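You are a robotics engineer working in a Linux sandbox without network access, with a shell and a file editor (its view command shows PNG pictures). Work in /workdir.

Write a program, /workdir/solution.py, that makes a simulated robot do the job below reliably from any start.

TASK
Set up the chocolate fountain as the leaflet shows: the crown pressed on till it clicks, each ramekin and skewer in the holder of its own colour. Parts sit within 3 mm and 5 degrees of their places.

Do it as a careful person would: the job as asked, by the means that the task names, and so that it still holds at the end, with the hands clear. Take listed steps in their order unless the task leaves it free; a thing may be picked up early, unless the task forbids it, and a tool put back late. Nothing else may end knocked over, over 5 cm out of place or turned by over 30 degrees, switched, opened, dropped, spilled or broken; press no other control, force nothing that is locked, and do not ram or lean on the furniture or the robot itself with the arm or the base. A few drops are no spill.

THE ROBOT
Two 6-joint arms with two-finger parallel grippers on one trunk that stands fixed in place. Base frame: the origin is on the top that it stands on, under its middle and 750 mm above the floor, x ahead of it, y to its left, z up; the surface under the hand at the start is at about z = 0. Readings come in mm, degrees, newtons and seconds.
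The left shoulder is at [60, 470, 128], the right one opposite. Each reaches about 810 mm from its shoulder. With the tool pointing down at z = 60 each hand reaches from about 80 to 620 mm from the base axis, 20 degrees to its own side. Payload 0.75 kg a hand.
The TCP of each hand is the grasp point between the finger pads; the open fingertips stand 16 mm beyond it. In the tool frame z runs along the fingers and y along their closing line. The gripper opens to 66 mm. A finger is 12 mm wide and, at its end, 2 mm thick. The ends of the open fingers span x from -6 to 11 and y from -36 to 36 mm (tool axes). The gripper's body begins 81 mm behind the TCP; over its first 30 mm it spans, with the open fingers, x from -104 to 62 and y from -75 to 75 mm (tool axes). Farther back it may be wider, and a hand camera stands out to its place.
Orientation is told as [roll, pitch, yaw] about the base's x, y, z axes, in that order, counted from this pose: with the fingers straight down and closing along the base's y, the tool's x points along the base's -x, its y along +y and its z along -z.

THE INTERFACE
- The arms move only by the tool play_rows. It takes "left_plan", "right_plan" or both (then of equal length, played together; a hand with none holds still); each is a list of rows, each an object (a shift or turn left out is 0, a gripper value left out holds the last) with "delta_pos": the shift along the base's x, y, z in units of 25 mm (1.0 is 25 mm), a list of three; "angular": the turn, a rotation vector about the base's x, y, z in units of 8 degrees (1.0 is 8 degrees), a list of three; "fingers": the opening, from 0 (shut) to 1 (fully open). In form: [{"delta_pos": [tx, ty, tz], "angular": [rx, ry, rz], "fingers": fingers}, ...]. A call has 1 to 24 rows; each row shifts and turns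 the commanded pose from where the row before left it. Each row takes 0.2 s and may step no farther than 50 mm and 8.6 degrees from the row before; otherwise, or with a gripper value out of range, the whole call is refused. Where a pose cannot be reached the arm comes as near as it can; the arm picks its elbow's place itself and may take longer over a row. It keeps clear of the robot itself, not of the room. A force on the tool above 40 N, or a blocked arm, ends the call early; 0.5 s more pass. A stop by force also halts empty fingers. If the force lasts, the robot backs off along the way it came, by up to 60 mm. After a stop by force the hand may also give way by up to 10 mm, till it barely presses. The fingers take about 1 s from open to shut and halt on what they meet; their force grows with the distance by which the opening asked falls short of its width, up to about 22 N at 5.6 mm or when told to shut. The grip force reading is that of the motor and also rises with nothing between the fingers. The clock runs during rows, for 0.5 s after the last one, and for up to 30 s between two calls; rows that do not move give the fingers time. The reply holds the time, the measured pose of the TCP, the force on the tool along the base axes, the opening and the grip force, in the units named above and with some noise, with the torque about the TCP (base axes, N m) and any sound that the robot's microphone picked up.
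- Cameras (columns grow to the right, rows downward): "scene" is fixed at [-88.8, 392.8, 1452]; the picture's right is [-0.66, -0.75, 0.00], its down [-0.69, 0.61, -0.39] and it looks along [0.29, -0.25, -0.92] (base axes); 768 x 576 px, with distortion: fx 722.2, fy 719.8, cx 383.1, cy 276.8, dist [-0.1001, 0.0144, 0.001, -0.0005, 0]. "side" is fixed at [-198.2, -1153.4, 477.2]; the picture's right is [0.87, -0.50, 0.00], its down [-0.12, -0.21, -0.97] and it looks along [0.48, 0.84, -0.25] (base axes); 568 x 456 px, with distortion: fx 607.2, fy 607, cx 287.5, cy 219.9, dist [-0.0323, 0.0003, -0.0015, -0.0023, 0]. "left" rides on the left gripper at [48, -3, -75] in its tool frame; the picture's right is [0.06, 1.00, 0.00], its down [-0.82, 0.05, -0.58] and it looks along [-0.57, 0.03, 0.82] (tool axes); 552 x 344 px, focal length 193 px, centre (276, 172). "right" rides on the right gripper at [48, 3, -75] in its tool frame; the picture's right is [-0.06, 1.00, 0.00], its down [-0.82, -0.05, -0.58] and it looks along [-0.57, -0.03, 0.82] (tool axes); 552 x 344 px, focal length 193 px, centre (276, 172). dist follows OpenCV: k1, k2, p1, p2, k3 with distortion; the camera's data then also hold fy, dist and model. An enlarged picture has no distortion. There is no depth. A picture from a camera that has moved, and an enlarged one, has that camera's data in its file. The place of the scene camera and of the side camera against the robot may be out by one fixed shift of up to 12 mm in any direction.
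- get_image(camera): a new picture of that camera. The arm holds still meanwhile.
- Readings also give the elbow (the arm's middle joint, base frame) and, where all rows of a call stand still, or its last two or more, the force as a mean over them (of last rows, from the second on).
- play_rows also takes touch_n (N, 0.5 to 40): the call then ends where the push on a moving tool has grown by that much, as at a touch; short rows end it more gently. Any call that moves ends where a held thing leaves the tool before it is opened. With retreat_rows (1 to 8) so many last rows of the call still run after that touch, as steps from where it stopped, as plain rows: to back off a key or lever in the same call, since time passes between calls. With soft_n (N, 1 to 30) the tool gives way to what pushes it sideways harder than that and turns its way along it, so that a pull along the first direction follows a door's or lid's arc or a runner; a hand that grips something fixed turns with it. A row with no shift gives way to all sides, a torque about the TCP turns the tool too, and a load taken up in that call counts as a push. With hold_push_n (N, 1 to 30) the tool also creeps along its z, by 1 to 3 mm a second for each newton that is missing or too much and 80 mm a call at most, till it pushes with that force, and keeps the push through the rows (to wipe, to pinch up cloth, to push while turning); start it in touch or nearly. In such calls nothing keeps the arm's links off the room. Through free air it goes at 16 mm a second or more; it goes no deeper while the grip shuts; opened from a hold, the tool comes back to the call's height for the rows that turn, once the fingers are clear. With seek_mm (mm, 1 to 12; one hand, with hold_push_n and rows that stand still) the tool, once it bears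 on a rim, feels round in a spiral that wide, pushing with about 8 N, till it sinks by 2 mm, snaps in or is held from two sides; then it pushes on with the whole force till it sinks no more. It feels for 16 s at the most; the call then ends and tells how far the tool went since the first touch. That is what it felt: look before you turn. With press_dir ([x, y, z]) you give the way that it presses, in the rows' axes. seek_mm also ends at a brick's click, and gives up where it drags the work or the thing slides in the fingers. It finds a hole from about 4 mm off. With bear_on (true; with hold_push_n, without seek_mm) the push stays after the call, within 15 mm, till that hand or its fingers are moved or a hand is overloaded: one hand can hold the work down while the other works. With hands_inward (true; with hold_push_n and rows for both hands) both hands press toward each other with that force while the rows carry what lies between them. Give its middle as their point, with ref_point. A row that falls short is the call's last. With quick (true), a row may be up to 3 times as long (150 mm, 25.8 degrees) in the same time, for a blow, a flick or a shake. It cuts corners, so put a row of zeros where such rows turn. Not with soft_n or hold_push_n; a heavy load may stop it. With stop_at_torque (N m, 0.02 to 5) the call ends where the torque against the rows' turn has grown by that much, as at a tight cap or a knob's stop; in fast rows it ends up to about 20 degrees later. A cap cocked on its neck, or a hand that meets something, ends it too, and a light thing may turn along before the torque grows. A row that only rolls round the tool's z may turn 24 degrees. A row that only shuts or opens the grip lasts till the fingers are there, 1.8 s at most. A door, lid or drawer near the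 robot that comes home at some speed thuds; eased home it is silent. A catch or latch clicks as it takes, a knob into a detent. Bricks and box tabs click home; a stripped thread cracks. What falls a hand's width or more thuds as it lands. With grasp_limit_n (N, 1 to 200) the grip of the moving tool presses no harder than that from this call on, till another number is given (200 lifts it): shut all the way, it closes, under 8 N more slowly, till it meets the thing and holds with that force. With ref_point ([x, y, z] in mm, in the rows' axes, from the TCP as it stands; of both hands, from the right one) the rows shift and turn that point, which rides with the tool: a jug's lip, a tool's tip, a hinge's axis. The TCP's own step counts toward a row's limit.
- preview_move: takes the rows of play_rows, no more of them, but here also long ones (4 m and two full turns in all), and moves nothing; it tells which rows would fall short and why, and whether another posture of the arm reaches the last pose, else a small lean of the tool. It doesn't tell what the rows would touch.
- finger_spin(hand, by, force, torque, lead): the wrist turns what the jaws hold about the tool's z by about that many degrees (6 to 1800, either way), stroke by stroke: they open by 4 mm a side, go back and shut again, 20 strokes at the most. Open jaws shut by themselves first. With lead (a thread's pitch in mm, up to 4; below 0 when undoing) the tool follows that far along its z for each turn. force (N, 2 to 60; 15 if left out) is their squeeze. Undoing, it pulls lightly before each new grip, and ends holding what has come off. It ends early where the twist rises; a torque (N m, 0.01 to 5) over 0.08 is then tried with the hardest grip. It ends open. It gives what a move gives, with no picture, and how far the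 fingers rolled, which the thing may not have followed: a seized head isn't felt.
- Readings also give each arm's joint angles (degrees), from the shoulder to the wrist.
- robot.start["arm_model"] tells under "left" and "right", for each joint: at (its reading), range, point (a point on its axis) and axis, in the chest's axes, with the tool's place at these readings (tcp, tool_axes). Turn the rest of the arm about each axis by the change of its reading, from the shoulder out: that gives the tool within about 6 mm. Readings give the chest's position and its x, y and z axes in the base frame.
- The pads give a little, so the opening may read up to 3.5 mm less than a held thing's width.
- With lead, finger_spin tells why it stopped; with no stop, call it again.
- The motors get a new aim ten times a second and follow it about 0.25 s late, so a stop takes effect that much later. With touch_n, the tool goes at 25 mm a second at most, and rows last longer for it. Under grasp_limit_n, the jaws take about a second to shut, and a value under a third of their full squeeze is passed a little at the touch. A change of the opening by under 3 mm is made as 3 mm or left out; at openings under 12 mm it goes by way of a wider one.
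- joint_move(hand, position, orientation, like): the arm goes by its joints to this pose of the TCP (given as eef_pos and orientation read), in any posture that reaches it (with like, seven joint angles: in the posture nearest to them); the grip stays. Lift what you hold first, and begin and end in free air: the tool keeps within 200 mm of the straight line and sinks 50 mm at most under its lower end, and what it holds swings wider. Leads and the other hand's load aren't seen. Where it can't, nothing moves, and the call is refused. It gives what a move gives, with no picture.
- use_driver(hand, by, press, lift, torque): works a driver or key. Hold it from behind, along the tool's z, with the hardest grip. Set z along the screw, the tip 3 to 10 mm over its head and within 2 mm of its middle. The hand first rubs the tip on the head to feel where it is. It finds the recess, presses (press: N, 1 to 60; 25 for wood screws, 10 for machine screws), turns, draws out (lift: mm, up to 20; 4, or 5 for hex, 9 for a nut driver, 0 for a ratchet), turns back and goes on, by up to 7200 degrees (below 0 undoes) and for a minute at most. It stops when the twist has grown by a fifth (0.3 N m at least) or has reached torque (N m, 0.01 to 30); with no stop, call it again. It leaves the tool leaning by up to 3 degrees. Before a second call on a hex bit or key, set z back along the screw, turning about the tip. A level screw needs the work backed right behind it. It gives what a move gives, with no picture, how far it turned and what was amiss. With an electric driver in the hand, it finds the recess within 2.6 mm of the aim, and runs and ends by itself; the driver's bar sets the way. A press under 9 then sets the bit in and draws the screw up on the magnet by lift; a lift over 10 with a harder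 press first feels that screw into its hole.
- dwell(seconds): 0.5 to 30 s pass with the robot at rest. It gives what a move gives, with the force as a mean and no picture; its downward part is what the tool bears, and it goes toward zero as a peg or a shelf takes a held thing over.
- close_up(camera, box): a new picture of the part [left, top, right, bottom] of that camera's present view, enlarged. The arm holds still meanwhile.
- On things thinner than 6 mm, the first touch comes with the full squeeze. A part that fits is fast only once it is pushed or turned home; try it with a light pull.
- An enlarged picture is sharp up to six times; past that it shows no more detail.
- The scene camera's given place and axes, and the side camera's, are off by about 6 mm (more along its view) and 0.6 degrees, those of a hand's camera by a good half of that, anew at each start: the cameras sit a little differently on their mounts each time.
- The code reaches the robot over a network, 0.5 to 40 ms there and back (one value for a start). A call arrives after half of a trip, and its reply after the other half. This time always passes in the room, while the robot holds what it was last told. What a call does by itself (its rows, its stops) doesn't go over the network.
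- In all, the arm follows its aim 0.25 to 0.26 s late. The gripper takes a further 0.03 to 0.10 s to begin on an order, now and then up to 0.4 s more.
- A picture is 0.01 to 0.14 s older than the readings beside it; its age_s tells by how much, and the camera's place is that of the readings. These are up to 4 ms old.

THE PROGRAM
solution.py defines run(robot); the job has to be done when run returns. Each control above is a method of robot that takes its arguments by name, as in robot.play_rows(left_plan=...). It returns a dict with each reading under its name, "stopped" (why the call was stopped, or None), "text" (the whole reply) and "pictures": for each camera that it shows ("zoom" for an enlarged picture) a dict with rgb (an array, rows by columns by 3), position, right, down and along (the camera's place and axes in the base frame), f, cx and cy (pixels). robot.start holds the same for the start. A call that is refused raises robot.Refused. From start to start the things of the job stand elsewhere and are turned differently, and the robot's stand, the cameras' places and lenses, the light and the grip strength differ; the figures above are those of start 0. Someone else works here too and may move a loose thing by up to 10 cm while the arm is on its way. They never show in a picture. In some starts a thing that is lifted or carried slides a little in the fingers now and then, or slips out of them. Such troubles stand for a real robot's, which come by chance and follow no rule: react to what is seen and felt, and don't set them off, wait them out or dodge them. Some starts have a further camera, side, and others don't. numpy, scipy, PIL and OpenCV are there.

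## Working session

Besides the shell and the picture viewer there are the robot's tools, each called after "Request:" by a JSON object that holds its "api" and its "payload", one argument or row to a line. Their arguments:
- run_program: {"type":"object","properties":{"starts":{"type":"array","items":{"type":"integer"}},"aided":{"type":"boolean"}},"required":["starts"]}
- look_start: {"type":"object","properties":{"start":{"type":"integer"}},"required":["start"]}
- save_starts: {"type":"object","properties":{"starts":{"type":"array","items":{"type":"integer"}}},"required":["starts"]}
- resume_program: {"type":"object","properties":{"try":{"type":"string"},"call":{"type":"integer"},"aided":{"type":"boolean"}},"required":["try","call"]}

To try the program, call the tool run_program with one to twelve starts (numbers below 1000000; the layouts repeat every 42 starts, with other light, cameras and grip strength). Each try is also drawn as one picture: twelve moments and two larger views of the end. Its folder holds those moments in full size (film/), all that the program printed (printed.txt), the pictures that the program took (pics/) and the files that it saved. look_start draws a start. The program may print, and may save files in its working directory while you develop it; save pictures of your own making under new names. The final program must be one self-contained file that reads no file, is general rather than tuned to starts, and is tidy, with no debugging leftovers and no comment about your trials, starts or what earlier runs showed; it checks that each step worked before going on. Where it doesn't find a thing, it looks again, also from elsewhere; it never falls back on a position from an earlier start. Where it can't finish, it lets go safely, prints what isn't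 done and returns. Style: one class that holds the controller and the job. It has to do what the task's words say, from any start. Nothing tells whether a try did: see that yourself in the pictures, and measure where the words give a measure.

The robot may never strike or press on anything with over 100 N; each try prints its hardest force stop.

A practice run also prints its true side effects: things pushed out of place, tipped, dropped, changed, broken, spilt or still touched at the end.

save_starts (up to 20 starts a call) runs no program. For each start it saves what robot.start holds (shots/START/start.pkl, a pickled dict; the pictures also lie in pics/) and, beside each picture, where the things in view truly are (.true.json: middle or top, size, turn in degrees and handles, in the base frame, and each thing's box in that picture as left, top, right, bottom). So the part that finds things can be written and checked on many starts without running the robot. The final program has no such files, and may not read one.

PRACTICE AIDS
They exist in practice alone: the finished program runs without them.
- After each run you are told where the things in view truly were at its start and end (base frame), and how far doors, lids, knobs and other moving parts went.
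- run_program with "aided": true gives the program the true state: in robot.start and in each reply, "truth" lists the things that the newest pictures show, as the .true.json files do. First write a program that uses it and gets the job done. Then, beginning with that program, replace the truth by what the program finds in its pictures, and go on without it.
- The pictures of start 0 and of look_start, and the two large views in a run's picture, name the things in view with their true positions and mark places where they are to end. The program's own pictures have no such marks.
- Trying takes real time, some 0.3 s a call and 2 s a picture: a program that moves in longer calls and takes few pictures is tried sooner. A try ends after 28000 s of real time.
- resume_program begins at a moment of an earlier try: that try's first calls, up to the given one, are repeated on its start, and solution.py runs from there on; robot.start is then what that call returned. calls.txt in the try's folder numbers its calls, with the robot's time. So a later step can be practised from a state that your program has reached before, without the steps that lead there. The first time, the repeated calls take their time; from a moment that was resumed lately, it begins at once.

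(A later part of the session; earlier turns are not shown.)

Request:
{"api": "run_program", "payload": {
  "starts": [4,0,5,8,40,3]
}}

```text
start 4: the program ran to its end; ended at 674 s after 463 calls; force stops 0; side effects: none; picture: runs/015_start4/film.png
truly, at the start (base frame, mm): fountain base middle [347.0, 21.0, 54.0], turned -90.0 degrees; fountain basin middle [406.0, 258.0, 32.0], turned -90.0 degrees; auger middle [447.0, 393.0, 95.0], turned -90.0 degrees; fountain tower middle [360.0, -179.0, 77.0], turned -90.0 degrees; large tier middle [318.0, 419.0, 27.0], turned 11.0 degrees; medium tier middle [195.0, 272.0, 25.0], turned -124.0 degrees; small tier middle [360.0, -267.0, 24.0], turned -90.0 degrees; strawberry ramekin middle [268.0, -174.0, 34.0], turned -90.0 degrees; sponge ramekin middle [280.0, -277.0, 34.0], turned 88.0 degrees; marshmallow ramekin middle [280.0, -367.0, 34.0], turned 178.0 degrees; dipping skewer middle [455.0, -193.0, 88.0], turned -90.0 degrees; dipping skewer middle [452.0, -352.0, 88.0], turned -90.0 degrees; dipping skewer middle [452.0, -274.0, 88.0], turned -90.0 degrees; dipping skewer middle [455.0, -158.0, 88.0], turned -90.0 degrees; dipping skewer middle [456.0, -312.0, 88.0], turned -90.0 degrees; dipping skewer middle [455.0, -236.0, 88.0], turned -90.0 degrees
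truly, at the end (base frame, mm): fountain base middle [347.0, 21.0, 54.0], turned -90.0 degrees; fountain basin middle [348.0, 21.0, 98.0], turned -119.0 degrees; auger middle [347.0, 21.0, 153.0], turned -132.0 degrees; fountain tower middle [348.0, 22.0, 147.0], turned -100.0 degrees; large tier middle [348.0, 22.0, 136.0], turned -37.0 degrees; medium tier middle [347.0, 22.0, 165.0], turned -122.0 degrees; small tier middle [348.0, 22.0, 191.0], turned -79.0 degrees; strawberry ramekin middle [272.0, 95.0, 46.0], turned -30.0 degrees; sponge ramekin middle [243.0, 22.0, 46.0], turned 89.0 degrees; marshmallow ramekin middle [272.0, -51.0, 46.0], turned -151.0 degrees; dipping skewer middle [365.0, 153.0, 30.0], turned 30.0 degrees; dipping skewer middle [451.0, -351.0, 88.0], turned -90.0 degrees; dipping skewer middle [451.0, -274.0, 88.0], turned -90.0 degrees; dipping skewer middle [432.0, -65.0, 88.0], turned -111.0 degrees; dipping skewer middle [456.0, -311.0, 88.0], turned -90.0 degrees; dipping skewer middle [455.0, -237.0, 88.0], turned -90.0 degrees
Not in place: skewer, skewer, skewer, skewer, skewer - the arm did not arrive

start 0: the program ran to its end; ended at 965 s after 728 calls; force stops 0; side effects: none; picture: runs/015_start0/film.png
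truly, at the start (base frame, mm): fountain base middle [397.0, 71.0, 54.0], turned -90.0 degrees; fountain basin middle [456.0, 308.0, 32.0], turned -90.0 degrees; auger middle [497.0, 443.0, 95.0], turned -90.0 degrees; fountain tower middle [410.0, -129.0, 77.0], turned -90.0 degrees; large tier middle [332.0, 472.0, 27.0], turned 159.0 degrees; medium tier middle [295.0, 308.0, 25.0], turned -147.0 degrees; small tier middle [410.0, -217.0, 24.0], turned -90.0 degrees; strawberry ramekin middle [318.0, -124.0, 34.0], turned -90.0 degrees; sponge ramekin middle [226.0, -287.0, 28.0], turned 33.0 degrees; marshmallow ramekin middle [318.0, -300.0, 34.0], turned -90.0 degrees; dipping skewer middle [505.0, -143.0, 88.0], turned -90.0 degrees; dipping skewer middle [502.0, -302.0, 88.0], turned -90.0 degrees; dipping skewer middle [502.0, -224.0, 88.0], turned -90.0 degrees; dipping skewer middle [505.0, -108.0, 88.0], turned -90.0 degrees; dipping skewer middle [506.0, -262.0, 88.0], turned -90.0 degrees; dipping skewer middle [505.0, -186.0, 88.0], turned -90.0 degrees
truly, at the end (base frame, mm): fountain base middle [397.0, 71.0, 54.0], turned -90.0 degrees; fountain basin middle [397.0, 70.0, 98.0], turned -126.0 degrees; auger middle [397.0, 71.0, 153.0], turned -143.0 degrees; fountain tower middle [397.0, 70.0, 147.0], turned -93.0 degrees; large tier middle [398.0, 69.0, 136.0], turned 110.0 degrees; medium tier middle [397.0, 69.0, 165.0], turned -157.0 degrees; small tier middle [397.0, 70.0, 191.0], turned 31.0 degrees; strawberry ramekin middle [322.0, 143.0, 46.0], turned -71.0 degrees; sponge ramekin middle [292.0, 72.0, 46.0], turned -40.0 degrees; marshmallow ramekin middle [322.0, -1.0, 46.0], turned -67.0 degrees; dipping skewer middle [408.0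, 188.0, 88.0], turned 39.0 degrees; dipping skewer middle [499.0, -302.0, 88.0], turned -90.0 degrees; dipping skewer middle [487.0, 154.0, 88.0], turned 27.0 degrees; dipping skewer middle [486.0, -11.0, 88.0], turned -120.0 degrees; dipping skewer middle [447.0, -39.0, 88.0], turned -30.0 degrees; dipping skewer middle [404.0, -50.0, 88.0], turned -81.0 degrees
Not in place: skewer - the arm did not arrive

start 5: the program ran to its end; ended at 226 s after 165 calls; force stops 0; side effects: none; picture: runs/015_start5/film.png
truly, at the start (base frame, mm): fountain base middle [347.0, 71.0, 54.0], turned -90.0 degrees; fountain basin middle [406.0, 308.0, 32.0], turned -90.0 degrees; auger middle [447.0, 443.0, 95.0], turned -90.0 degrees; fountain tower middle [360.0, -129.0, 77.0], turned -90.0 degrees; large tier middle [224.0, 467.0, 24.0], turned 80.0 degrees; medium tier middle [221.0, 293.0, 25.0], turned 33.0 degrees; small tier middle [482.0, -395.0, 12.0], turned -152.0 degrees; strawberry ramekin middle [293.0, -393.0, 27.0], turned -175.0 degrees; sponge ramekin middle [177.0, -346.0, 28.0], turned 151.0 degrees; marshmallow ramekin middle [149.0, -258.0, 27.0], turned -84.0 degrees; dipping skewer middle [455.0, -144.0, 88.0], turned -90.0 degrees; dipping skewer middle [452.0, -302.0, 88.0], turned -90.0 degrees; dipping skewer middle [452.0, -224.0, 88.0], turned -90.0 degrees; dipping skewer middle [455.0, -108.0, 88.0], turned -90.0 degrees; dipping skewer middle [456.0, -262.0, 88.0], turned -90.0 degrees; dipping skewer middle [455.0, -186.0, 88.0], turned -90.0 degrees
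truly, at the end (base frame, mm): fountain base middle [347.0, 71.0, 54.0], turned -90.0 degrees; fountain basin middle [406.0, 308.0, 32.0], turned -90.0 degrees; auger middle [447.0, 443.0, 95.0], turned -90.0 degrees; fountain tower middle [360.0, -129.0, 77.0], turned -90.0 degrees; large tier middle [224.0, 467.0, 24.0], turned 80.0 degrees; medium tier middle [221.0, 293.0, 25.0], turned 33.0 degrees; small tier middle [482.0, -395.0, 12.0], turned -152.0 degrees; strawberry ramekin middle [293.0, -393.0, 27.0], turned -175.0 degrees; sponge ramekin middle [177.0, -346.0, 28.0], turned 151.0 degrees; marshmallow ramekin middle [149.0, -258.0, 27.0], turned -84.0 degrees; dipping skewer middle [455.0, -144.0, 88.0], turned -90.0 degrees; dipping skewer middle [452.0, -302.0, 88.0], turned -90.0 degrees; dipping skewer middle [452.0, -224.0, 88.0], turned -90.0 degrees; dipping skewer middle [455.0, -108.0, 88.0], turned -90.0 degrees; dipping skewer middle [456.0, -262.0, 88.0], turned -90.0 degrees; dipping skewer middle [455.0, -186.0, 88.0], turned -90.0 degrees
Not in place: ramekin, ramekin, ramekin, basin, auger, tower, large tier, medium tier, small tier, crown, skewer, skewer, skewer, skewer, skewer, skewer - the arm did not arrive

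start 8: the program ran to its end; ended at 648 s after 467 calls; force stops 1, the hardest at 40 N; side effects: none; picture: runs/015_start8/film.png
truly, at the start (base frame, mm): fountain base middle [347.0, 71.0, 54.0], turned -90.0 degrees; fountain basin middle [406.0, 308.0, 32.0], turned -90.0 degrees; auger middle [447.0, 443.0, 95.0], turned -90.0 degrees; fountain tower middle [360.0, -129.0, 77.0], turned -90.0 degrees; large tier middle [303.0, 480.0, 27.0], turned -111.0 degrees; medium tier middle [217.0, 287.0, 25.0], turned -4.0 degrees; small tier middle [360.0, -217.0, 24.0], turned -90.0 degrees; strawberry ramekin middle [268.0, -124.0, 34.0], turned -90.0 degrees; sponge ramekin middle [216.0, -199.0, 34.0], turned -167.0 degrees; marshmallow ramekin middle [195.0, -325.0, 34.0], turned -67.0 degrees; dipping skewer middle [455.0, -143.0, 88.0], turned -90.0 degrees; dipping skewer middle [452.0, -302.0, 88.0], turned -90.0 degrees; dipping skewer middle [452.0, -224.0, 88.0], turned -90.0 degrees; dipping skewer middle [455.0, -108.0, 88.0], turned -90.0 degrees; dipping skewer middle [456.0, -262.0, 88.0], turned -90.0 degrees; dipping skewer middle [455.0, -186.0, 88.0], turned -90.0 degrees
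truly, at the end (base frame, mm): fountain base middle [347.0, 71.0, 54.0], turned -90.0 degrees; fountain basin middle [347.0, 72.0, 98.0], turned -119.0 degrees; auger middle [341.0, 102.0, 143.0], turned -165.0 degrees; fountain tower middle [340.0, 106.0, 148.0], turned -109.0 degrees; large tier middle [340.0, 108.0, 150.0], turned -170.0 degrees; medium tier middle [338.0, 119.0, 161.0], turned -49.0 degrees; small tier middle [335.0, 136.0, 180.0], turned -128.0 degrees; strawberry ramekin middle [272.0, 143.0, 46.0], turned -80.0 degrees; sponge ramekin middle [243.0, 72.0, 46.0], turned -176.0 degrees; marshmallow ramekin middle [272.0, -2.0, 46.0], turned -57.0 degrees; dipping skewer middle [359.0, 190.0, 88.0], turned 28.0 degrees; dipping skewer middle [451.0, -301.0, 88.0], turned -90.0 degrees; dipping skewer middle [446.0, 180.0, 18.0], turned -150.0 degrees; dipping skewer middle [436.0, -12.0, 88.0], turned -121.0 degrees; dipping skewer middle [457.0, -261.0, 88.0], turned -90.0 degrees; dipping skewer middle [358.0, -46.0, 88.0], turned -90.0 degrees
Not in place: skewer, skewer, skewer - no clear way

start 40: the program ran to its end; ended at 413 s after 179 calls; force stops 0; side effects: none; picture: runs/015_start40/film.png
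truly, at the start (base frame, mm): fountain base middle [314.0, 85.0, 54.0], turned 179.0 degrees; fountain basin middle [404.0, 319.0, 32.0], turned -90.0 degrees; auger middle [445.0, 454.0, 95.0], turned -90.0 degrees; fountain tower middle [329.0, -98.0, 77.0], turned 1.0 degrees; large tier middle [277.0, 505.0, 26.0], turned 78.0 degrees; medium tier middle [211.0, 319.0, 25.0], turned -8.0 degrees; small tier middle [357.0, -206.0, 24.0], turned -90.0 degrees; strawberry ramekin middle [241.0, -116.0, 34.0], turned 55.0 degrees; sponge ramekin middle [245.0, -213.0, 34.0], turned -103.0 degrees; marshmallow ramekin middle [264.0, -289.0, 34.0], turned -90.0 degrees; dipping skewer middle [451.0, -133.0, 88.0], turned -90.0 degrees; dipping skewer middle [448.0, -292.0, 88.0], turned -90.0 degrees; dipping skewer middle [449.0, -214.0, 88.0], turned -90.0 degrees; dipping skewer middle [452.0, -98.0, 88.0], turned -90.0 degrees; dipping skewer middle [452.0, -251.0, 88.0], turned -90.0 degrees; dipping skewer middle [451.0, -176.0, 88.0], turned -90.0 degrees
truly, at the end (base frame, mm): fountain base middle [314.0, 85.0, 54.0], turned 179.0 degrees; fountain basin middle [404.0, 319.0, 32.0], turned -90.0 degrees; auger middle [445.0, 454.0, 95.0], turned -90.0 degrees; fountain tower middle [329.0, -98.0, 77.0], turned 1.0 degrees; large tier middle [277.0, 505.0, 26.0], turned 78.0 degrees; medium tier middle [211.0, 319.0, 25.0], turned -8.0 degrees; small tier middle [357.0, -206.0, 24.0], turned -90.0 degrees; strawberry ramekin middle [387.0, 160.0, 46.0], turned 44.0 degrees; sponge ramekin middle [315.0, 191.0, 46.0], turned -174.0 degrees; marshmallow ramekin middle [320.0, -273.0, 34.0], turned -89.0 degrees; dipping skewer middle [451.0, -133.0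, 88.0], turned -90.0 degrees; dipping skewer middle [448.0, -292.0, 88.0], turned -90.0 degrees; dipping skewer middle [449.0, -214.0, 88.0], turned -90.0 degrees; dipping skewer middle [452.0, -98.0, 88.0], turned -90.0 degrees; dipping skewer middle [452.0, -251.0, 88.0], turned -90.0 degrees; dipping skewer middle [451.0, -176.0, 88.0], turned -90.0 degrees
Not in place: ramekin, basin, auger, tower, large tier, medium tier, small tier, crown, skewer, skewer, skewer, skewer, skewer, skewer - no grip suits the ramekin

start 3: the program ran to its end; ended at 340 s after 126 calls; force stops 0; side effects: none; picture: runs/015_start3/film.png
truly, at the start (base frame, mm): fountain base middle [397.0, -29.0, 54.0], turned -90.0 degrees; fountain basin middle [456.0, 208.0, 32.0], turned -90.0 degrees; auger middle [497.0, 343.0, 95.0], turned -90.0 degrees; fountain tower middle [419.0, -217.0, 77.0], turned 108.0 degrees; large tier middle [313.0, 405.0, 24.0], turned 136.0 degrees; medium tier middle [305.0, 183.0, 25.0], turned -90.0 degrees; small tier middle [410.0, -317.0, 24.0], turned -90.0 degrees; strawberry ramekin middle [337.0, -226.0, 34.0], turned 120.0 degrees; sponge ramekin middle [309.0, -398.0, 34.0], turned 79.0 degrees; marshmallow ramekin middle [247.0, -237.0, 34.0], turned -86.0 degrees; dipping skewer middle [505.0, -243.0, 88.0], turned -90.0 degrees; dipping skewer middle [502.0, -402.0, 88.0], turned -90.0 degrees; dipping skewer middle [502.0, -324.0, 88.0], turned -90.0 degrees; dipping skewer middle [505.0, -208.0, 88.0], turned -90.0 degrees; dipping skewer middle [506.0, -361.0, 88.0], turned -90.0 degrees; dipping skewer middle [505.0, -286.0, 88.0], turned -90.0 degrees
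truly, at the end (base frame, mm): fountain base middle [397.0, -29.0, 54.0], turned -90.0 degrees; fountain basin middle [456.0, 208.0, 32.0], turned -90.0 degrees; auger middle [497.0, 343.0, 95.0], turned -90.0 degrees; fountain tower middle [419.0, -217.0, 77.0], turned 108.0 degrees; large tier middle [313.0, 405.0, 24.0], turned 136.0 degrees; medium tier middle [305.0, 183.0, 25.0], turned -90.0 degrees; small tier middle [410.0, -317.0, 24.0], turned -90.0 degrees; strawberry ramekin middle [343.0, -307.0, 34.0], turned 112.0 degrees; sponge ramekin middle [309.0, -398.0, 34.0], turned 79.0 degrees; marshmallow ramekin middle [247.0, -237.0, 34.0], turned -86.0 degrees; dipping skewer middle [505.0, -243.0, 88.0], turned -90.0 degrees; dipping skewer middle [502.0, -402.0, 88.0], turned -90.0 degrees; dipping skewer middle [502.0, -324.0, 88.0], turned -90.0 degrees; dipping skewer middle [505.0, -208.0, 88.0], turned -90.0 degrees; dipping skewer middle [506.0, -361.0, 88.0], turned -90.0 degrees; dipping skewer middle [505.0, -286.0, 88.0], turned -90.0 degrees
Not in place: ramekin, ramekin, ramekin, basin, auger, tower, large tier, medium tier, small tier, crown, skewer, skewer, skewer, skewer, skewer, skewer - no grip suits the ramekin
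```

```bash
cd /workdir && ls runs | tail -20 && ls dev && wc -l dev/src/*.py && cat dev/s.sh dev/rec.py dev/m.py dev/mk.sh && cat dev/harness.py
```

```text
005_start5
006_start4
007_start11
007_start20
007_start8
008_start12
008_start8
009_start4
010_start4
011_start4
012_start4
012_start5
013_start5
014_start4
015_start0
015_start3
015_start4
015_start40
015_start5
015_start8
__pycache__
a.png
b.png
bundle.py
calib.pkl
common.py
dbg.py
harness.py
job.py
lib.py
m.png
m.py
m0.png
m1.png
mk.sh
models0.py
mont.py
o1.txt
o2.txt
rec.py
s.sh
sag.npy
src
src_v1
t1.py
t10.py
t11.py
t12.py
t13.py
t14.py
t15.py
t16.py
t17.py
t18.py
t2.py
t3.py
t4.py
t5.py
t6.py
t7.py
t8.py
t9.py
vis.py
  270 dev/src/a_geometry.py
  273 dev/src/b_vision.py
   59 dev/src/c_kinds.py
 1071 dev/src/d_job.py
 1673 total
#!/bin/bash
# summary of runs
for r in "$@"; do d=$(ls -d /workdir/runs/$(printf %03d $r)_*); echo "== $(basename $d): $(tail -1 $d/printed.txt | cut -c1-150)"; grep -a 'TROUBLE\|STOP\|NOT SEATED\|LOST\|FOUND\|RELAY\|END\|Traceback\|stir' $d/log.txt | cut -c1-${W:-190} | head -${H:-25}; done
import pickle, numpy as np, cv2, glob
import job as J
def calls(run):
    f=open(glob.glob('/workdir/runs/%03d_*'%run)[0]+'/calls.pkl','rb'); s=pickle.load(f); C=[]
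    while True:
        try: C.append(pickle.load(f))
        except Exception: break
    return s,C
def picture(C,n):
    p=dict(next(iter(C[n-1][2]['pictures'].values()))); p['rgb']=cv2.imdecode(p['rgb'],1); return p
"""python m.py RUN cols name name ... : montage of fit overlays"""
import sys,glob,cv2; from mont import montage
d=glob.glob('/workdir/runs/%03d_*'%int(sys.argv[1]))[0]; ims=[]
for n in sys.argv[3:]:
    a,_,b=n.partition('_'); ims+=[cv2.imread(f)[...,::-1] for f in sorted(glob.glob('%s/fits/%04d_%s.jpg'%(d,int(a),b or '*')))]
cols=int(sys.argv[2]); montage(ims,cols,'/workdir/dev/m.png',scale=min(1,1500/400/cols))
#!/bin/sh
cd /workdir/dev; cat src/a_geometry.py src/b_vision.py src/c_kinds.py src/d_job.py > job.py; python -c "import job"
"""Development wrapper: records calls, logs steps and draws every fit."""
import sys,os,time,pickle,traceback,copy
import numpy as np, cv2
cv2.setNumThreads(1)
import job as J, dbg
LOG=None; N=[0]; T0=time.time(); REC=[]
def log(*a): print('%4d'%N[0],*a,file=LOG,flush=True)
class Tap:
    def __init__(s,robot): s.robot=robot; s.start=robot.start; s.Refused=robot.Refused
    def __getattr__(s,name):
        def call(**kw):
            r=getattr(s.robot,name)(**kw); N[0]+=1
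            keep={k:v for k,v in r.items() if k!='pictures'}
            if r.get('pictures'): keep['pictures']={k:{**p,'rgb':cv2.imencode('.jpg',p['rgb'],[1,97,cv2.IMWRITE_JPEG_SAMPLING_FACTOR,cv2.IMWRITE_JPEG_SAMPLING_FACTOR_444])[1]} for k,p in r['pictures'].items()}
            pickle.dump((name,kw,keep),s.f); s.f.flush()
            if r.get('stopped'): log('STOP',r['stopped'])
            for line in r.get('text','').splitlines():
                if 'sound' in line.lower() or 'heard' in line.lower() or 'note' in line.lower(): log('HEARD',line[:200])
            return r
        return call
def tilt(F): return np.degrees(np.arccos(np.clip(F[2,2],-1,1)))
def fmt(F): return 'None' if F is None else '%s t%.1f'%(F[:3,3].round(1),tilt(F))
FITS=[]
def shot(view,bodies,others,label):
    im=dbg.overlay(view,bodies,others,size=400); cv2.putText(im,'%d %s'%(N[0],label),(4,16),0,.5,(0,255,255),1,cv2.LINE_AA)
    cv2.imwrite('fits/%04d_%d.jpg'%(N[0],len([f for f in FITS if f==N[0]])),im[...,::-1]); FITS.append(N[0])
def wrap(name,after=None,before=None):
    old=getattr(J.FountainJob,name)
    def new(s,*a,**k):
        b=before(s,*a,**k) if before else None
        r=old(s,*a,**k)
        if after: after(s,r,b,*a,**k)
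        return r
    setattr(J.FountainJob,name,new)
LAST={}
oldloc=J.locate
def locate(view,bodies,centre,doubt,others=(),**k):
    f=oldloc(view,bodies,centre,doubt,others,**k); LAST.update(view=view,bodies=bodies,fit=f,others=others)
    who=sys._getframe(1).f_code.co_name
    if who not in('fit_part','find_rack','find_base','<listcomp>'):
        log('   locate',who,bodies[0][0][0].name,'score %.2f n %d'%(f.score,len(f.edges.points)),f.motion[:3].round(1),np.degrees(f.motion[3:6]).round(2),'sd',np.sqrt(np.diag(f.doubt))[:3] if f.score else '')
        shot(view,[(s,f.move@F) for s,F in bodies],others,'%s %.2f'%(who,f.score))
    return f
J.locate=locate
def a_fit(s,r,b,view,part,frame,shift,tl):
    who=sys._getframe(2).f_code.co_name; name=part.kind
    if who in('<listcomp>','search','<genexpr>'): return
    if who=='review' and r.score>.55: return
    if who=='look_closer': who=sys._getframe(3).f_code.co_name
    log('   fit',who,view.camera,name,'%.2f n%d'%(r.score,len(r.edges.points)),fmt(r.frame),'moved',(J.middle(name,r.frame)-J.middle(name,frame)).round(1),'%.1fdeg'%np.degrees(J.angle_between(r.frame[:3,2],frame[:3,2])))
    shot(view,[(J.SHAPES[name],r.frame)],s.others([part]),'%s %.2f'%(name,r.score))
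wrap('fit_part',a_fit)
def state(s): return {k:v for k,v in s.__dict__.items() if k not in('robot','troubles')}
def dump(s,tag): pickle.dump(state(s),open('state_%s.pkl'%tag,'wb'))
def a_cal(s,r,b):
    for a in s.arms.values(): log('CAL',a.side,np.degrees(a.offsets),a.home-J.SHOULDERS[a.side],a.mount[:3,3]-a.told_mount[:3,3],'%.4f'%a.lens)
    log('CAL base',fmt(s.base.frame),'%.0fs'%(time.time()-T0))
wrap('calibrate',a_cal)
def a_survey(s,r,b):
    log('SURVEY rack',fmt(s.rack),'%.0fs'%(time.time()-T0))
    for p in s.parts: log('  ',p.kind,None if p.frame is None else (J.middle(p.kind,p.frame).round(0),round(float(tilt(p.frame)))),p.colour if p.kind in('ramekin','skewer') else '',p.holder)
wrap('survey',a_survey)
def b_inst(s,part): log('INSTALL',part.kind,fmt(part.frame),'%.0fs'%(time.time()-T0)); dump(s,'%04d'%N[0])
wrap('install',None,b_inst)
oldcs=J.FountainJob.check_seated
def cs(s,part):
    off=J.inverse(s.seat(part))@part.frame if part.frame is not None else None; r=oldcs(s,part)
    if off is None or J.norm(off[:3,3])<40: log('DONE' if r else 'NOT SEATED',part.kind,fmt(off))
    return r
J.FountainJob.check_seated=cs
def pl(r): return (r.arm.side,r.lean,round(float(r.cost),1)) if r.cost<np.inf else None
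def a_plan(s,r,b,part,*a,**k):
    if sys._getframe(2).f_code.co_name!='plan_relay': log('  plan',pl(r),'%.1fs'%(time.time()-b))
wrap('plan',a_plan,lambda s,*a,**k: time.time())
wrap('plan_relay',lambda s,r,b,*a: log('  RELAY',pl(r),fmt(getattr(r,'spot',None)),'%.1fs'%(time.time()-b)),lambda s,*a,**k: time.time())
def a_settle(s,r,b,arm,goal,point,*a): log('  settle',N[0]-b,(J.apply(s.tool(arm),point)-J.apply(goal,point)).round(1))
wrap('settle',a_settle,lambda s,*a:N[0])
wrap('set_fingers',lambda s,r,b,arm,o: log('  grip',o,'->',r) if o==0 else 0)
def a_press(s,r,b,arm,height,aside=0,stir=0): log('  stir' if stir else '  push','to %.0f h %.1f'%(height,r),'off',(J.apply(s.tool(arm),arm.hold[:3,3])-s.seat(arm.part)[:3,3])[:2].round(1),'F',s.reading[arm.side+'_ft_force'])
wrap('press',a_press)
def attempt(s,step,*a):
    try: step(*a)
    except s.troubles as t:
        s.last_trouble=str(t); log('TROUBLE',repr(t),'<',' '.join(f.name for f in traceback.extract_tb(t.__traceback__) if f.name not in('new','attempt')))
        if not isinstance(t,RuntimeError): log(traceback.format_exc())
        dump(s,'%04dt'%N[0]); return False
    return True
J.FountainJob.attempt=attempt
wrap('lose',None,lambda s,p: log('LOST',p.kind,fmt(p.frame))) if 0 else None
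oldlose=J.FountainJob.lose
J.FountainJob.lose=staticmethod(lambda p: (log('LOST',p.kind,fmt(p.frame)),oldlose(p))[1])
wrap('find_again',lambda s,r,b,p: log('FOUND',p.kind,fmt(p.frame),p.holder))
wrap('travel',lambda s,r,b,arm,goal: log('  travel',arm.side,np.degrees(goal).round(),'err',(s.tool(arm)[:3,3]-J.chain(arm.shoulder,goal)[0][:3,3]).round(1)))
def run(robot,body=None):
    global LOG
    LOG=open('log.txt','w'); os.makedirs('fits',exist_ok=True); tap=Tap(robot); tap.__dict__['f']=open('calls.pkl','wb'); pickle.dump(robot.start,tap.f)
    try:
        (body or J.run)(tap)
    except Exception: log(traceback.format_exc()); print(traceback.format_exc()[-400:])
    import resource; log('END %.0fs cpu %.0fs mem %dMB'%(time.time()-T0,time.process_time(),resource.getrusage(resource.RUSAGE_SELF).ru_maxrss/1024))
```

```bash
cd /workdir/dev && cat src/a_geometry.py src/c_kinds.py
```

```text
"""Sets up the chocolate fountain: ramekins, basin, auger, tower, tiers, crown, skewers.

Every part is a turned solid of known profile.  Its pose is found by fitting that profile's
edges to a picture: roughly with the scene camera, finely with the camera of the hand that
is about to take or place it.  Lengths are in mm, angles in radians unless said otherwise,
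and a pose is a 4 x 4 matrix in the base frame whose z is the axis of the part or tool.
"""
import itertools
import math
from functools import lru_cache
from types import SimpleNamespace as Record

import cv2
import numpy as np
from scipy.optimize import least_squares, linear_sum_assignment
from scipy.sparse.csgraph import dijkstra
from scipy.spatial.transform import Rotation

DEG = math.pi / 180
UP = np.array([0.0, 0.0, 1.0])


# ---------------------------------------------------------------- rigid motions

def pose(rotation=np.eye(3), position=(0, 0, 0)):
    rotation, position = np.asarray(rotation), np.asarray(position)
    out = np.zeros(np.broadcast_shapes(rotation.shape[:-2], position.shape[:-1]) + (4, 4))
    out[..., :3, :3], out[..., :3, 3], out[..., 3, 3] = rotation, position, 1
    return out


def turn(axis, angle):
    """Rotation about x, y or z (axis 0, 1 or 2), for one angle or an array of them."""
    i, j = (axis + 1) % 3, (axis + 2) % 3
    out = np.zeros(np.shape(angle) + (3, 3))
    out[..., axis, axis] = 1
    out[..., i, i] = out[..., j, j] = np.cos(angle)
    out[..., j, i] = np.sin(angle)
    out[..., i, j] = -out[..., j, i]
    return out


def from_vector(vector):
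    return Rotation.from_rotvec(vector).as_matrix()


def to_vector(rotation):
    return Rotation.from_matrix(rotation).as_rotvec()


def inverse(frame):
    return np.linalg.inv(frame)


def apply(frame, points):
    points = np.asarray(points, float)
    if points.ndim == 1:
        return frame[..., :3, :3] @ points + frame[..., :3, 3]
    return points @ np.swapaxes(frame[..., :3, :3], -1, -2) + frame[..., None, :3, 3]


def shifted(frame, offset):
    return pose(frame[..., :3, :3], frame[..., :3, 3] + offset)


def twist(motion, centre):
    """The motion given as a shift and a rotation vector about centre."""
    rotation = from_vector(motion[3:6])
    return pose(rotation, centre - rotation @ centre + motion[:3])


def norm(vectors):
    return np.linalg.norm(vectors, axis=-1)


def angle_between(a, b):
    return math.atan2(norm(np.cross(a, b)), a @ b)


def with_axis(frame, axis):
    """The frame, turned about its origin by the shortest way till its z lies along axis."""
    across = np.cross(frame[:3, 2], axis)
    rotation = from_vector(across / max(norm(across), 1e-9) * angle_between(frame[:3, 2], axis))
    return pose(rotation @ frame[:3, :3], frame[:3, 3])


def polar(radius, degrees, z=0.0):
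    return np.array([radius * math.cos(degrees * DEG), radius * math.sin(degrees * DEG), z])


def circle(radius, z, count, phase=0.0):
    angle = (np.arange(count) + phase) * 2 * np.pi / count
    return np.stack([radius * np.cos(angle), radius * np.sin(angle), np.full(count, z)], 1)


# ---------------------------------------------------------------- the arms

SHOULDERS = {"left": (60.0, 470.0, 128.0), "right": (60.0, -470.0, 128.0)}
JOINT_SIGNS = {"left": (-1, 1, 1, -1, 1, -1), "right": (1, 1, 1, 1, 1, 1)}
JOINT_AXES = (2, 1, 1, 2, 1, 2)
LINKS = np.array([[0, 0, 0], [59.55, 0, 300], [0, 0, 200], [0, 0, 100], [0, 0, 104.7], [0, 0, 95.05]])
LOWEST = np.radians([-175, -104, 2, -175, -105, -175])
HIGHEST = np.radians([175, 70, 178, 175, 126, 175])
ELBOW_STRAIGHT = math.atan2(LINKS[1, 0], LINKS[1, 2])
LEAST_STEP = np.radians([0.04, 0.15, 0.10, 0.05, 0.05, 0.10])
DOWNWARD = np.diag([-1.0, 1.0, -1.0])
FULL_OPENING = 66.0
# Cross-sections of a finger in the tool frame: z, least x, greatest x, thickness.
FINGER = np.array([(16, -3, 9.5, 2.5), (0, -7, 11.5, 6), (-25, -16, 18, 14), (-50, -27, 27, 24),
                   (-75, -27, 27, 28)])
# Spheres (x, y, z, radius) that cover the gripper's rail, its motor and both camera housings.
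GRIPPER = np.array([(x, y, -97, 19) for x in (-9, 13) for y in (-59, -35, -12, 12, 35, 59)]
                   + [(0, 0, -130, 36), (0, 0, -165, 36), (-46, 0, -128, 22), (49, 0, -84, 17)]
                   + [(x, y, z, 21) for x, z in ((-86, -116), (-70, -110)) for y in (-9, 9)])


def chain(shoulder, joints):
    """The tool's pose and the places of shoulder, elbow, forearm and wrist."""
    rotation, place = np.eye(3), np.asarray(shoulder)
    places = []
    for i, (axis, link) in enumerate(zip(JOINT_AXES, LINKS)):
        rotation = rotation @ turn(axis, joints[..., i])
        place = place + rotation @ link
        places.append(place)
    return pose(rotation, place), places[:4]


def solve(shoulder, tool, near=np.zeros(6)):
    """Joint angles for a tool pose, with the wrist posture nearest to near; NaN out of reach."""
    wrist = tool[..., :3, 3] - (LINKS[4, 2] + LINKS[5, 2]) * tool[..., :3, 2] - shoulder
    upper, fore = norm(LINKS[1]), LINKS[2, 2] + LINKS[3, 2]
    with np.errstate(invalid="ignore"):
        bend = np.arccos((norm(wrist) ** 2 - upper ** 2 - fore ** 2) / (2 * upper * fore))
    waist = np.arctan2(wrist[..., 1], wrist[..., 0])
    lean = (np.arctan2(norm(wrist[..., :2]), wrist[..., 2])
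            - np.arctan2(fore * np.sin(bend), upper + fore * np.cos(bend)))
    rest = np.swapaxes(turn(2, waist) @ turn(1, lean + bend), -1, -2) @ tool[..., :3, :3]
    first, second = (np.stack([waist, lean - ELBOW_STRAIGHT, bend + ELBOW_STRAIGHT,
                               np.arctan2(sign * rest[..., 1, 2], sign * rest[..., 0, 2]),
                               sign * np.arccos(np.clip(rest[..., 2, 2], -1, 1)),
                               np.arctan2(sign * rest[..., 2, 1], -sign * rest[..., 2, 0])], -1)
                     for sign in (1, -1))
    nearer = abs(first - near)[..., 3] <= abs(second - near)[..., 3]
    return np.where(nearer[..., None], first, second)


def lag(joints, way):
    """By how much each joint trails its command, from the arm's weight and the way it last turned."""
    _, (_, elbow, _, wrist) = chain(np.zeros(3), joints)
    outreach = (elbow + wrist) @ polar(1, joints[0] / DEG) / 600
    sag = np.array([0, -0.25 - 0.85 * outreach, -0.55, 0, -0.05, 0])
    friction = np.array([0.12, 0.24 + 0.48 * abs(outreach), 0.38, 0.12, 0.18, 0.12])
    return (sag + friction * way) * DEG


def span(first, second):
    """A length for the way between two postures."""
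    ends = [chain(np.zeros(3), joints)[0][..., :3, 3] for joints in (first, second)]
    return np.maximum(norm(ends[1] - ends[0]), 250 * abs(second - first).max(-1))


def strain(joints):
    """How awkward a posture is; infinite where the arm can't take it."""
    bend, wrist = joints[..., 2] - ELBOW_STRAIGHT, abs(joints[..., 4])
    margin = np.minimum(joints - LOWEST, HIGHEST - joints).min(-1)
    cost = (np.maximum(0, 45 - bend / DEG) / 22) ** 2 + (np.maximum(0, 30 - wrist / DEG) / 12) ** 2
    cost = cost + (joints[..., 3] / 1.3) ** 2 + (joints[..., 5] / 2.5) ** 2 + np.maximum(0, 15 - margin / DEG) / 10
    return np.where((margin > 5 * DEG) & (bend > 15 * DEG) & (wrist > 8 * DEG), cost, np.inf)


@lru_cache(None)
def finger_spheres(opening):
    spheres = []
    for z in (14.7, 9, 2, -6, -15, -25, -37, -50, -66):
        low, high, thick = (np.interp(-z, -FINGER[:, 0], FINGER[:, k]) for k in (1, 2, 3))
        radius = thick / 2
        spheres += [(x, side * (opening / 2 + radius), z, radius) for side in (-1, 1)
                    for x in np.linspace(low + radius, high - radius, 3)]
    return np.array(spheres)


# ---------------------------------------------------------------- the parts

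# Profiles: radius, height, how well that circle shows, how well the next wall's outline shows.
PROFILES = {
    "plate": [(0, 0, 0, 0), (137.2, 0, 1, 1), (137.2, 11, .5, 0), (136, 12, 0, 0), (62.8, 12, .5, .7),
              (57, 66.3, .7, .7), (57, 72, 1, 0), (48.3, 72, 1, 0), (45.5, 69, 0, 0), (45.5, 66, .7, 0),
              (2.9, 66, 0, 1), (2.9, 82, 0, 0), (1.8, 84, 0, 0), (0, 84, 0, 0)],
    "ring": [(27, 12, .5, .5), (27, 18, 1, 0), (25.5, 18, .3, 0), (22.5, 15.5, .5, 0), (22.5, 12, 1, 0)],
    "tube": [(7.8, 12, 1, 1), (7.8, 42, 1, 0), (5.4, 42, .7, 0), (2.4, 39, 1, 0), (2.4, 12, 0, 0)],
    "socket": [(0, 0, 0, 0), (7.8, 0, .7, .7), (7.8, 26, 1, 0), (5.4, 26, 1, 0), (2.4, 23, 0, 0),
               (2.4, 1, 0, 0), (0, 1, 0, 0)],
    "stand": [(0, -12, 0, 0), (42, -12, 0, 0), (42, 0, 0, 0), (0, 0, 0, 0)],
    "ramekin": [(0, 0, 0, 0), (22, 0, .7, .7), (22, 7.6, 0, .5), (27, 12.6, .7, .7), (27, 35, 1, 0),
                (24.8, 35, 1, 0), (24.8, 28, 0, 0), (19, 28, 0, 0), (16, 42, 0, 0), (0, 43, 0, 0)],
    "basin": [(4.4, 0, 0, 0), (44.5, 0, .5, .5), (44.5, 11, 0, .5), (76, 25, .5, .5), (76, 40, 1, 0),
              (74, 40, 1, 0), (74, 26.5, .5, 0), (42, 10, .7, 0), (42, 3.7, .7, 0), (29, 3.7, .7, .5),
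              (29, 16, 1, 0), (27.1, 16, 1, 0), (24.6, 13.4, 1, 0), (24.6, 3.7, 1, 0), (4.4, 3.7, 1, 0),
              (4.4, 0, 0, 0)],
    "auger": [(0, 0, 0, 0), (10.3, 0, .7, .7), (10.3, 16, .7, 0), (9.3, 16.2, 0, 0), (9.3, 120, 0, 0),
              (4.4, 121, 0, 0), (4.4, 126, 0, 1), (4.4, 142, 1, 0), (0, 142, 0, 0)],
    "tower": [(12, 0, 0, 0), (24, 0, .5, .5), (24, 53, 1, 0), (23, 54, .7, 0), (21, 54, .7, .5),
              (21, 81, 1, 0), (20, 82, .7, 0), (18, 82, .7, .5), (18, 106, 1, 0), (17, 107, .7, 0),
              (15, 107, .7, .5), (15, 129, 1, 0), (14, 130, .7, 0), (12, 130, 1, 0), (12, 0, 0, 0)],
    "large tier": [(21.4, 16, 0, 0), (40, 14, 0, 0), (50, 8, 0, 0), (55, 0, 0, 0), (57, 0, .8, .8),
                   (55.6, 5.3, 0, .8), (50.9, 11.2, 0, .8), (40.9, 16.7, 0, .8), (24.6, 19, .8, .8),
                   (24.6, 29, 1, 0), (21.4, 29, 1, 0), (21.4, 16, .8, 0)],
    "medium tier": [(18.4, 13, 0, 0), (32, 11, 0, 0), (39, 6.5, 0, 0), (43, 0, 0, 0), (45, 0, .8, .8),
                    (43.8, 4.6, 0, .8), (40.1, 9.7, 0, .8), (33.5, 13.9, 0, .8), (21.6, 16, .8, .8),
                    (21.6, 26, 1, 0), (18.4, 26, 1, 0), (18.4, 13, .8, 0)],
    "small tier": [(15.4, 11, 0, 0), (25, 9, 0, 0), (29, 5.5, 0, 0), (32, 0, 0, 0), (34, 0, .8, .8),
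                   (33.5, 3.4, 0, .8), (31.1, 8, 0, .8), (26.6, 12.1, 0, .8), (18.6, 14, .8, .8),
                   (18.6, 24, 1, 0), (15.4, 24, 1, 0), (15.4, 11, .8, 0)],
    "crown": [(15.2, 9.4, 0, 0), (15.2, 0, 1, 0), (18.3, 0, .8, .7), (18.3, 11.5, .7, .7), (25.3, 17, .7, .7),
              (25.3, 27, 1, 0), (22.7, 27, 1, 0), (22.7, 18.6, .7, 0), (15.6, 12.4, .7, 0),
              (11.3, 12.4, 1, 0), (11.3, 9.4, .7, 0), (15.2, 9.4, 0, 0)],
    "skewer": [(0, 0, 0, 1), (1.9, 3.2, 0, 1), (1.9, 78.8, 0, 1), (6, 81.3, .7, 1), (6, 126, 0, 1),
               (5.2, 127.6, 0, 1), (3.5, 128, 0, 0), (0, 128, 0, 0)],
}
FLIGHT = Record(radius=10.5, low=19.0, high=123.0, pitch=17.33, thickness=1.5)
RINGS = [polar(105, degrees) for degrees in (136, 180, 224)]
TUBES = [polar(120, degrees) for degrees in (86, 65, 44, -44, -65, -86)]
SOCKETS = [np.array([0, 39 * (2.5 - k), 0]) for k in range(6)]


def solid(name, at=(0, 0, 0)):
    profile = np.array(PROFILES[name], float)
    middle = np.array([0, 0, (profile[:, 1].min() + profile[:, 1].max()) / 2])
    radius = np.hypot(profile[:, 0], profile[:, 1] - middle[2]).max()
    return Record(name=name, profile=profile, at=np.array(at, float), middle=middle, radius=radius)


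SHAPES = {name: [solid(name)] for name in PROFILES}
SHAPES["base"] = [solid("plate")] + [solid("ring", at) for at in RINGS] + [solid("tube", at) for at in TUBES]
SHAPES["rack"] = [solid(name, at) for at in SOCKETS for name in ("socket", "stand")]
SHAPES["full rack"] = [solid(name, at) for at in SOCKETS for name in ("socket", "skewer")]


@lru_cache(None)
def distance_field(name):
    """Distance from the solid over radius and height: half-millimetre cells from z = -60 on."""
    cells = np.rint((np.array(PROFILES[name])[:, :2] + (0, 60)) * 2).astype(np.int32)
    free = np.ones(cells.max(0)[::-1] + 120, np.uint8)
    cv2.fillPoly(free, [cells], 0)
    return cv2.distanceTransform(free, cv2.DIST_L2, cv2.DIST_MASK_PRECISE) / 2


def distance_from(shape, frame, points):
    """Distance of each point from the shape, or 60 where it is farther off."""
    out = np.full(len(points), 60.0)
    for item in shape:
        offset = points - apply(frame, item.at + item.middle)
        near = np.flatnonzero(np.einsum("ij,ij->i", offset, offset) < (item.radius + 50) ** 2)
        local = offset[near] @ frame[:3, :3] + item.middle
        field = distance_field(item.name)
        row = np.clip(local[:, 2] * 2 + 120.5, 0, field.shape[0] - 1).astype(int)
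        column = np.minimum(norm(local[:, :2]) * 2 + 0.5, field.shape[1] - 1).astype(int)
        out[near] = np.minimum(out[near], field[row, column])
    return out


@lru_cache(None)
def surface_points(name):
    profile = np.array(PROFILES[name], float)[:, :2]
    along = np.r_[0, np.cumsum(norm(np.diff(profile, axis=0)))]
    stations = np.unique(np.r_[along[np.array(PROFILES[name])[:, 3] > 0], np.arange(0, along[-1], 18)])
    rings = [(np.interp(s, along, profile[:, 0]), np.interp(s, along, profile[:, 1])) for s in stations]
    return np.concatenate([circle(r, z, int(np.clip(r / 2.5, 4, 16))) for r, z in rings])


# ---------------------------------------------------------------- the job

def kind(width, low, depth, lean, lift, rests=(), seat=None, gates=()):
    """How a kind of part is held, found and fitted.

    width: across the place where it is gripped; low: height on it of the fingers' lowest corner;
    depth: how far the fingertips reach past its axis; lean: the tool's best angle to that axis;
    lift: how far it is raised to come free; rests: tilts in which it may lie about;
    seat: height of its foot over the base's;
    gates: for each narrow place on the way down, the height over the seat at which it is met,
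    the height on the part that meets it, and how nearly it has to be hit.
    """
    return Record(width=width, low=low, depth=depth, lean=lean, lift=lift, rests=rests, seat=seat, gates=gates,
                  rise=gates[0][0] + 22 if gates else 0)


KINDS = {
    "ramekin": kind(54, 16, 13, 15, 30, (0, 22, 69, 90), 12, [(6, 0, 1.0)]),
    "basin": kind(58, 6, 7, 10, 30, (0, 8), 66, [(18, 0, 0.8), (6, 0, 0.9)]),
    "auger": kind(9, 126, 10, 20, 35, (0, 90), 70, [(14, 0, 0.8)]),
    "tower": kind(42, 59, 13, 45, 30, (0, 87), 70, [(142, 0, 2.0), (124, 0, 0.9), (12, 0, 0.9)]),
    "large tier": kind(49.2, 20.3, 5, 20, 30, (0, 12), 109.2, [(87, 16, 2.5), (52, 16, 1.5), (27, 16, 0.6)]),
    "medium tier": kind(43.2, 17.3, 5, 20, 30, (0, 13), 140, [(59, 13, 2.5), (47, 13, 1.5), (24, 13, 0.6)]),
    "small tier": kind(37.2, 15.3, 5, 20, 30, (0, 15), 167, [(34, 11, 2.5), (22, 11, 0.6)]),
    "crown": kind(50.6, 14, 8, 20, 30, (0, 25, 68, 90), 191, [(21, 0, 2.5), (9, 0, 0.6)]),
    "skewer": kind(12, 108, 13, 15, 42, (0, 88), 12, [(30, 0, 1.2)]),
}
BY_THE_NECK = kind(12, 82, 9, 75, 42)
ORDER = tuple(KINDS)
ON_THE_TOWER = ORDER[4:8]
# Holders on the base: their places, and radius and height of a circle that shows their colour.
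HOLDERS = {"ramekin": (RINGS, 25.8, 18.1), "skewer": (TUBES, 6.6, 42.1)}
BOARD_TOP = 12.0
BOARD = (np.array([-277.0, -143.0]), np.array([33.0, 702.0]))
WORKSPACE = [np.array([x, y, BOARD_TOP]) for x in (210, 460) for y in (-440, -200, 40, 280, 500)]
CELL = 127
FOUND = 0.42
# Views of the base for calibrating: bearing, lean and roll of the tool, aim past its middle, least distance.
LOOKOUTS = [(0, 5, 0, 0, 300), (-35, 20, 0, 0, 300), (-20, 30, 70, 0, 300), (0, 40, 110, 0, 280),
            (0, 25, 30, 0, 280), (15, -10, 0, 0, 280), (40, 20, 0, 0, 300), (20, 30, -70, 0, 300),
            (0, 40, -110, 0, 280), (0, 25, 0, 110, 220), (20, 15, 0, 70, 180), (0, 5, 0, 60, 180)]


def among(thing, things):
    return any(thing is other for other in things)


def bodies(things):
    return [(SHAPES[thing.kind], thing.frame) for thing in things]


def middle(name, frame):
    return apply(frame, SHAPES[name][0].middle)


def outline(part):
    return apply(part.frame, surface_points(part.kind))
```

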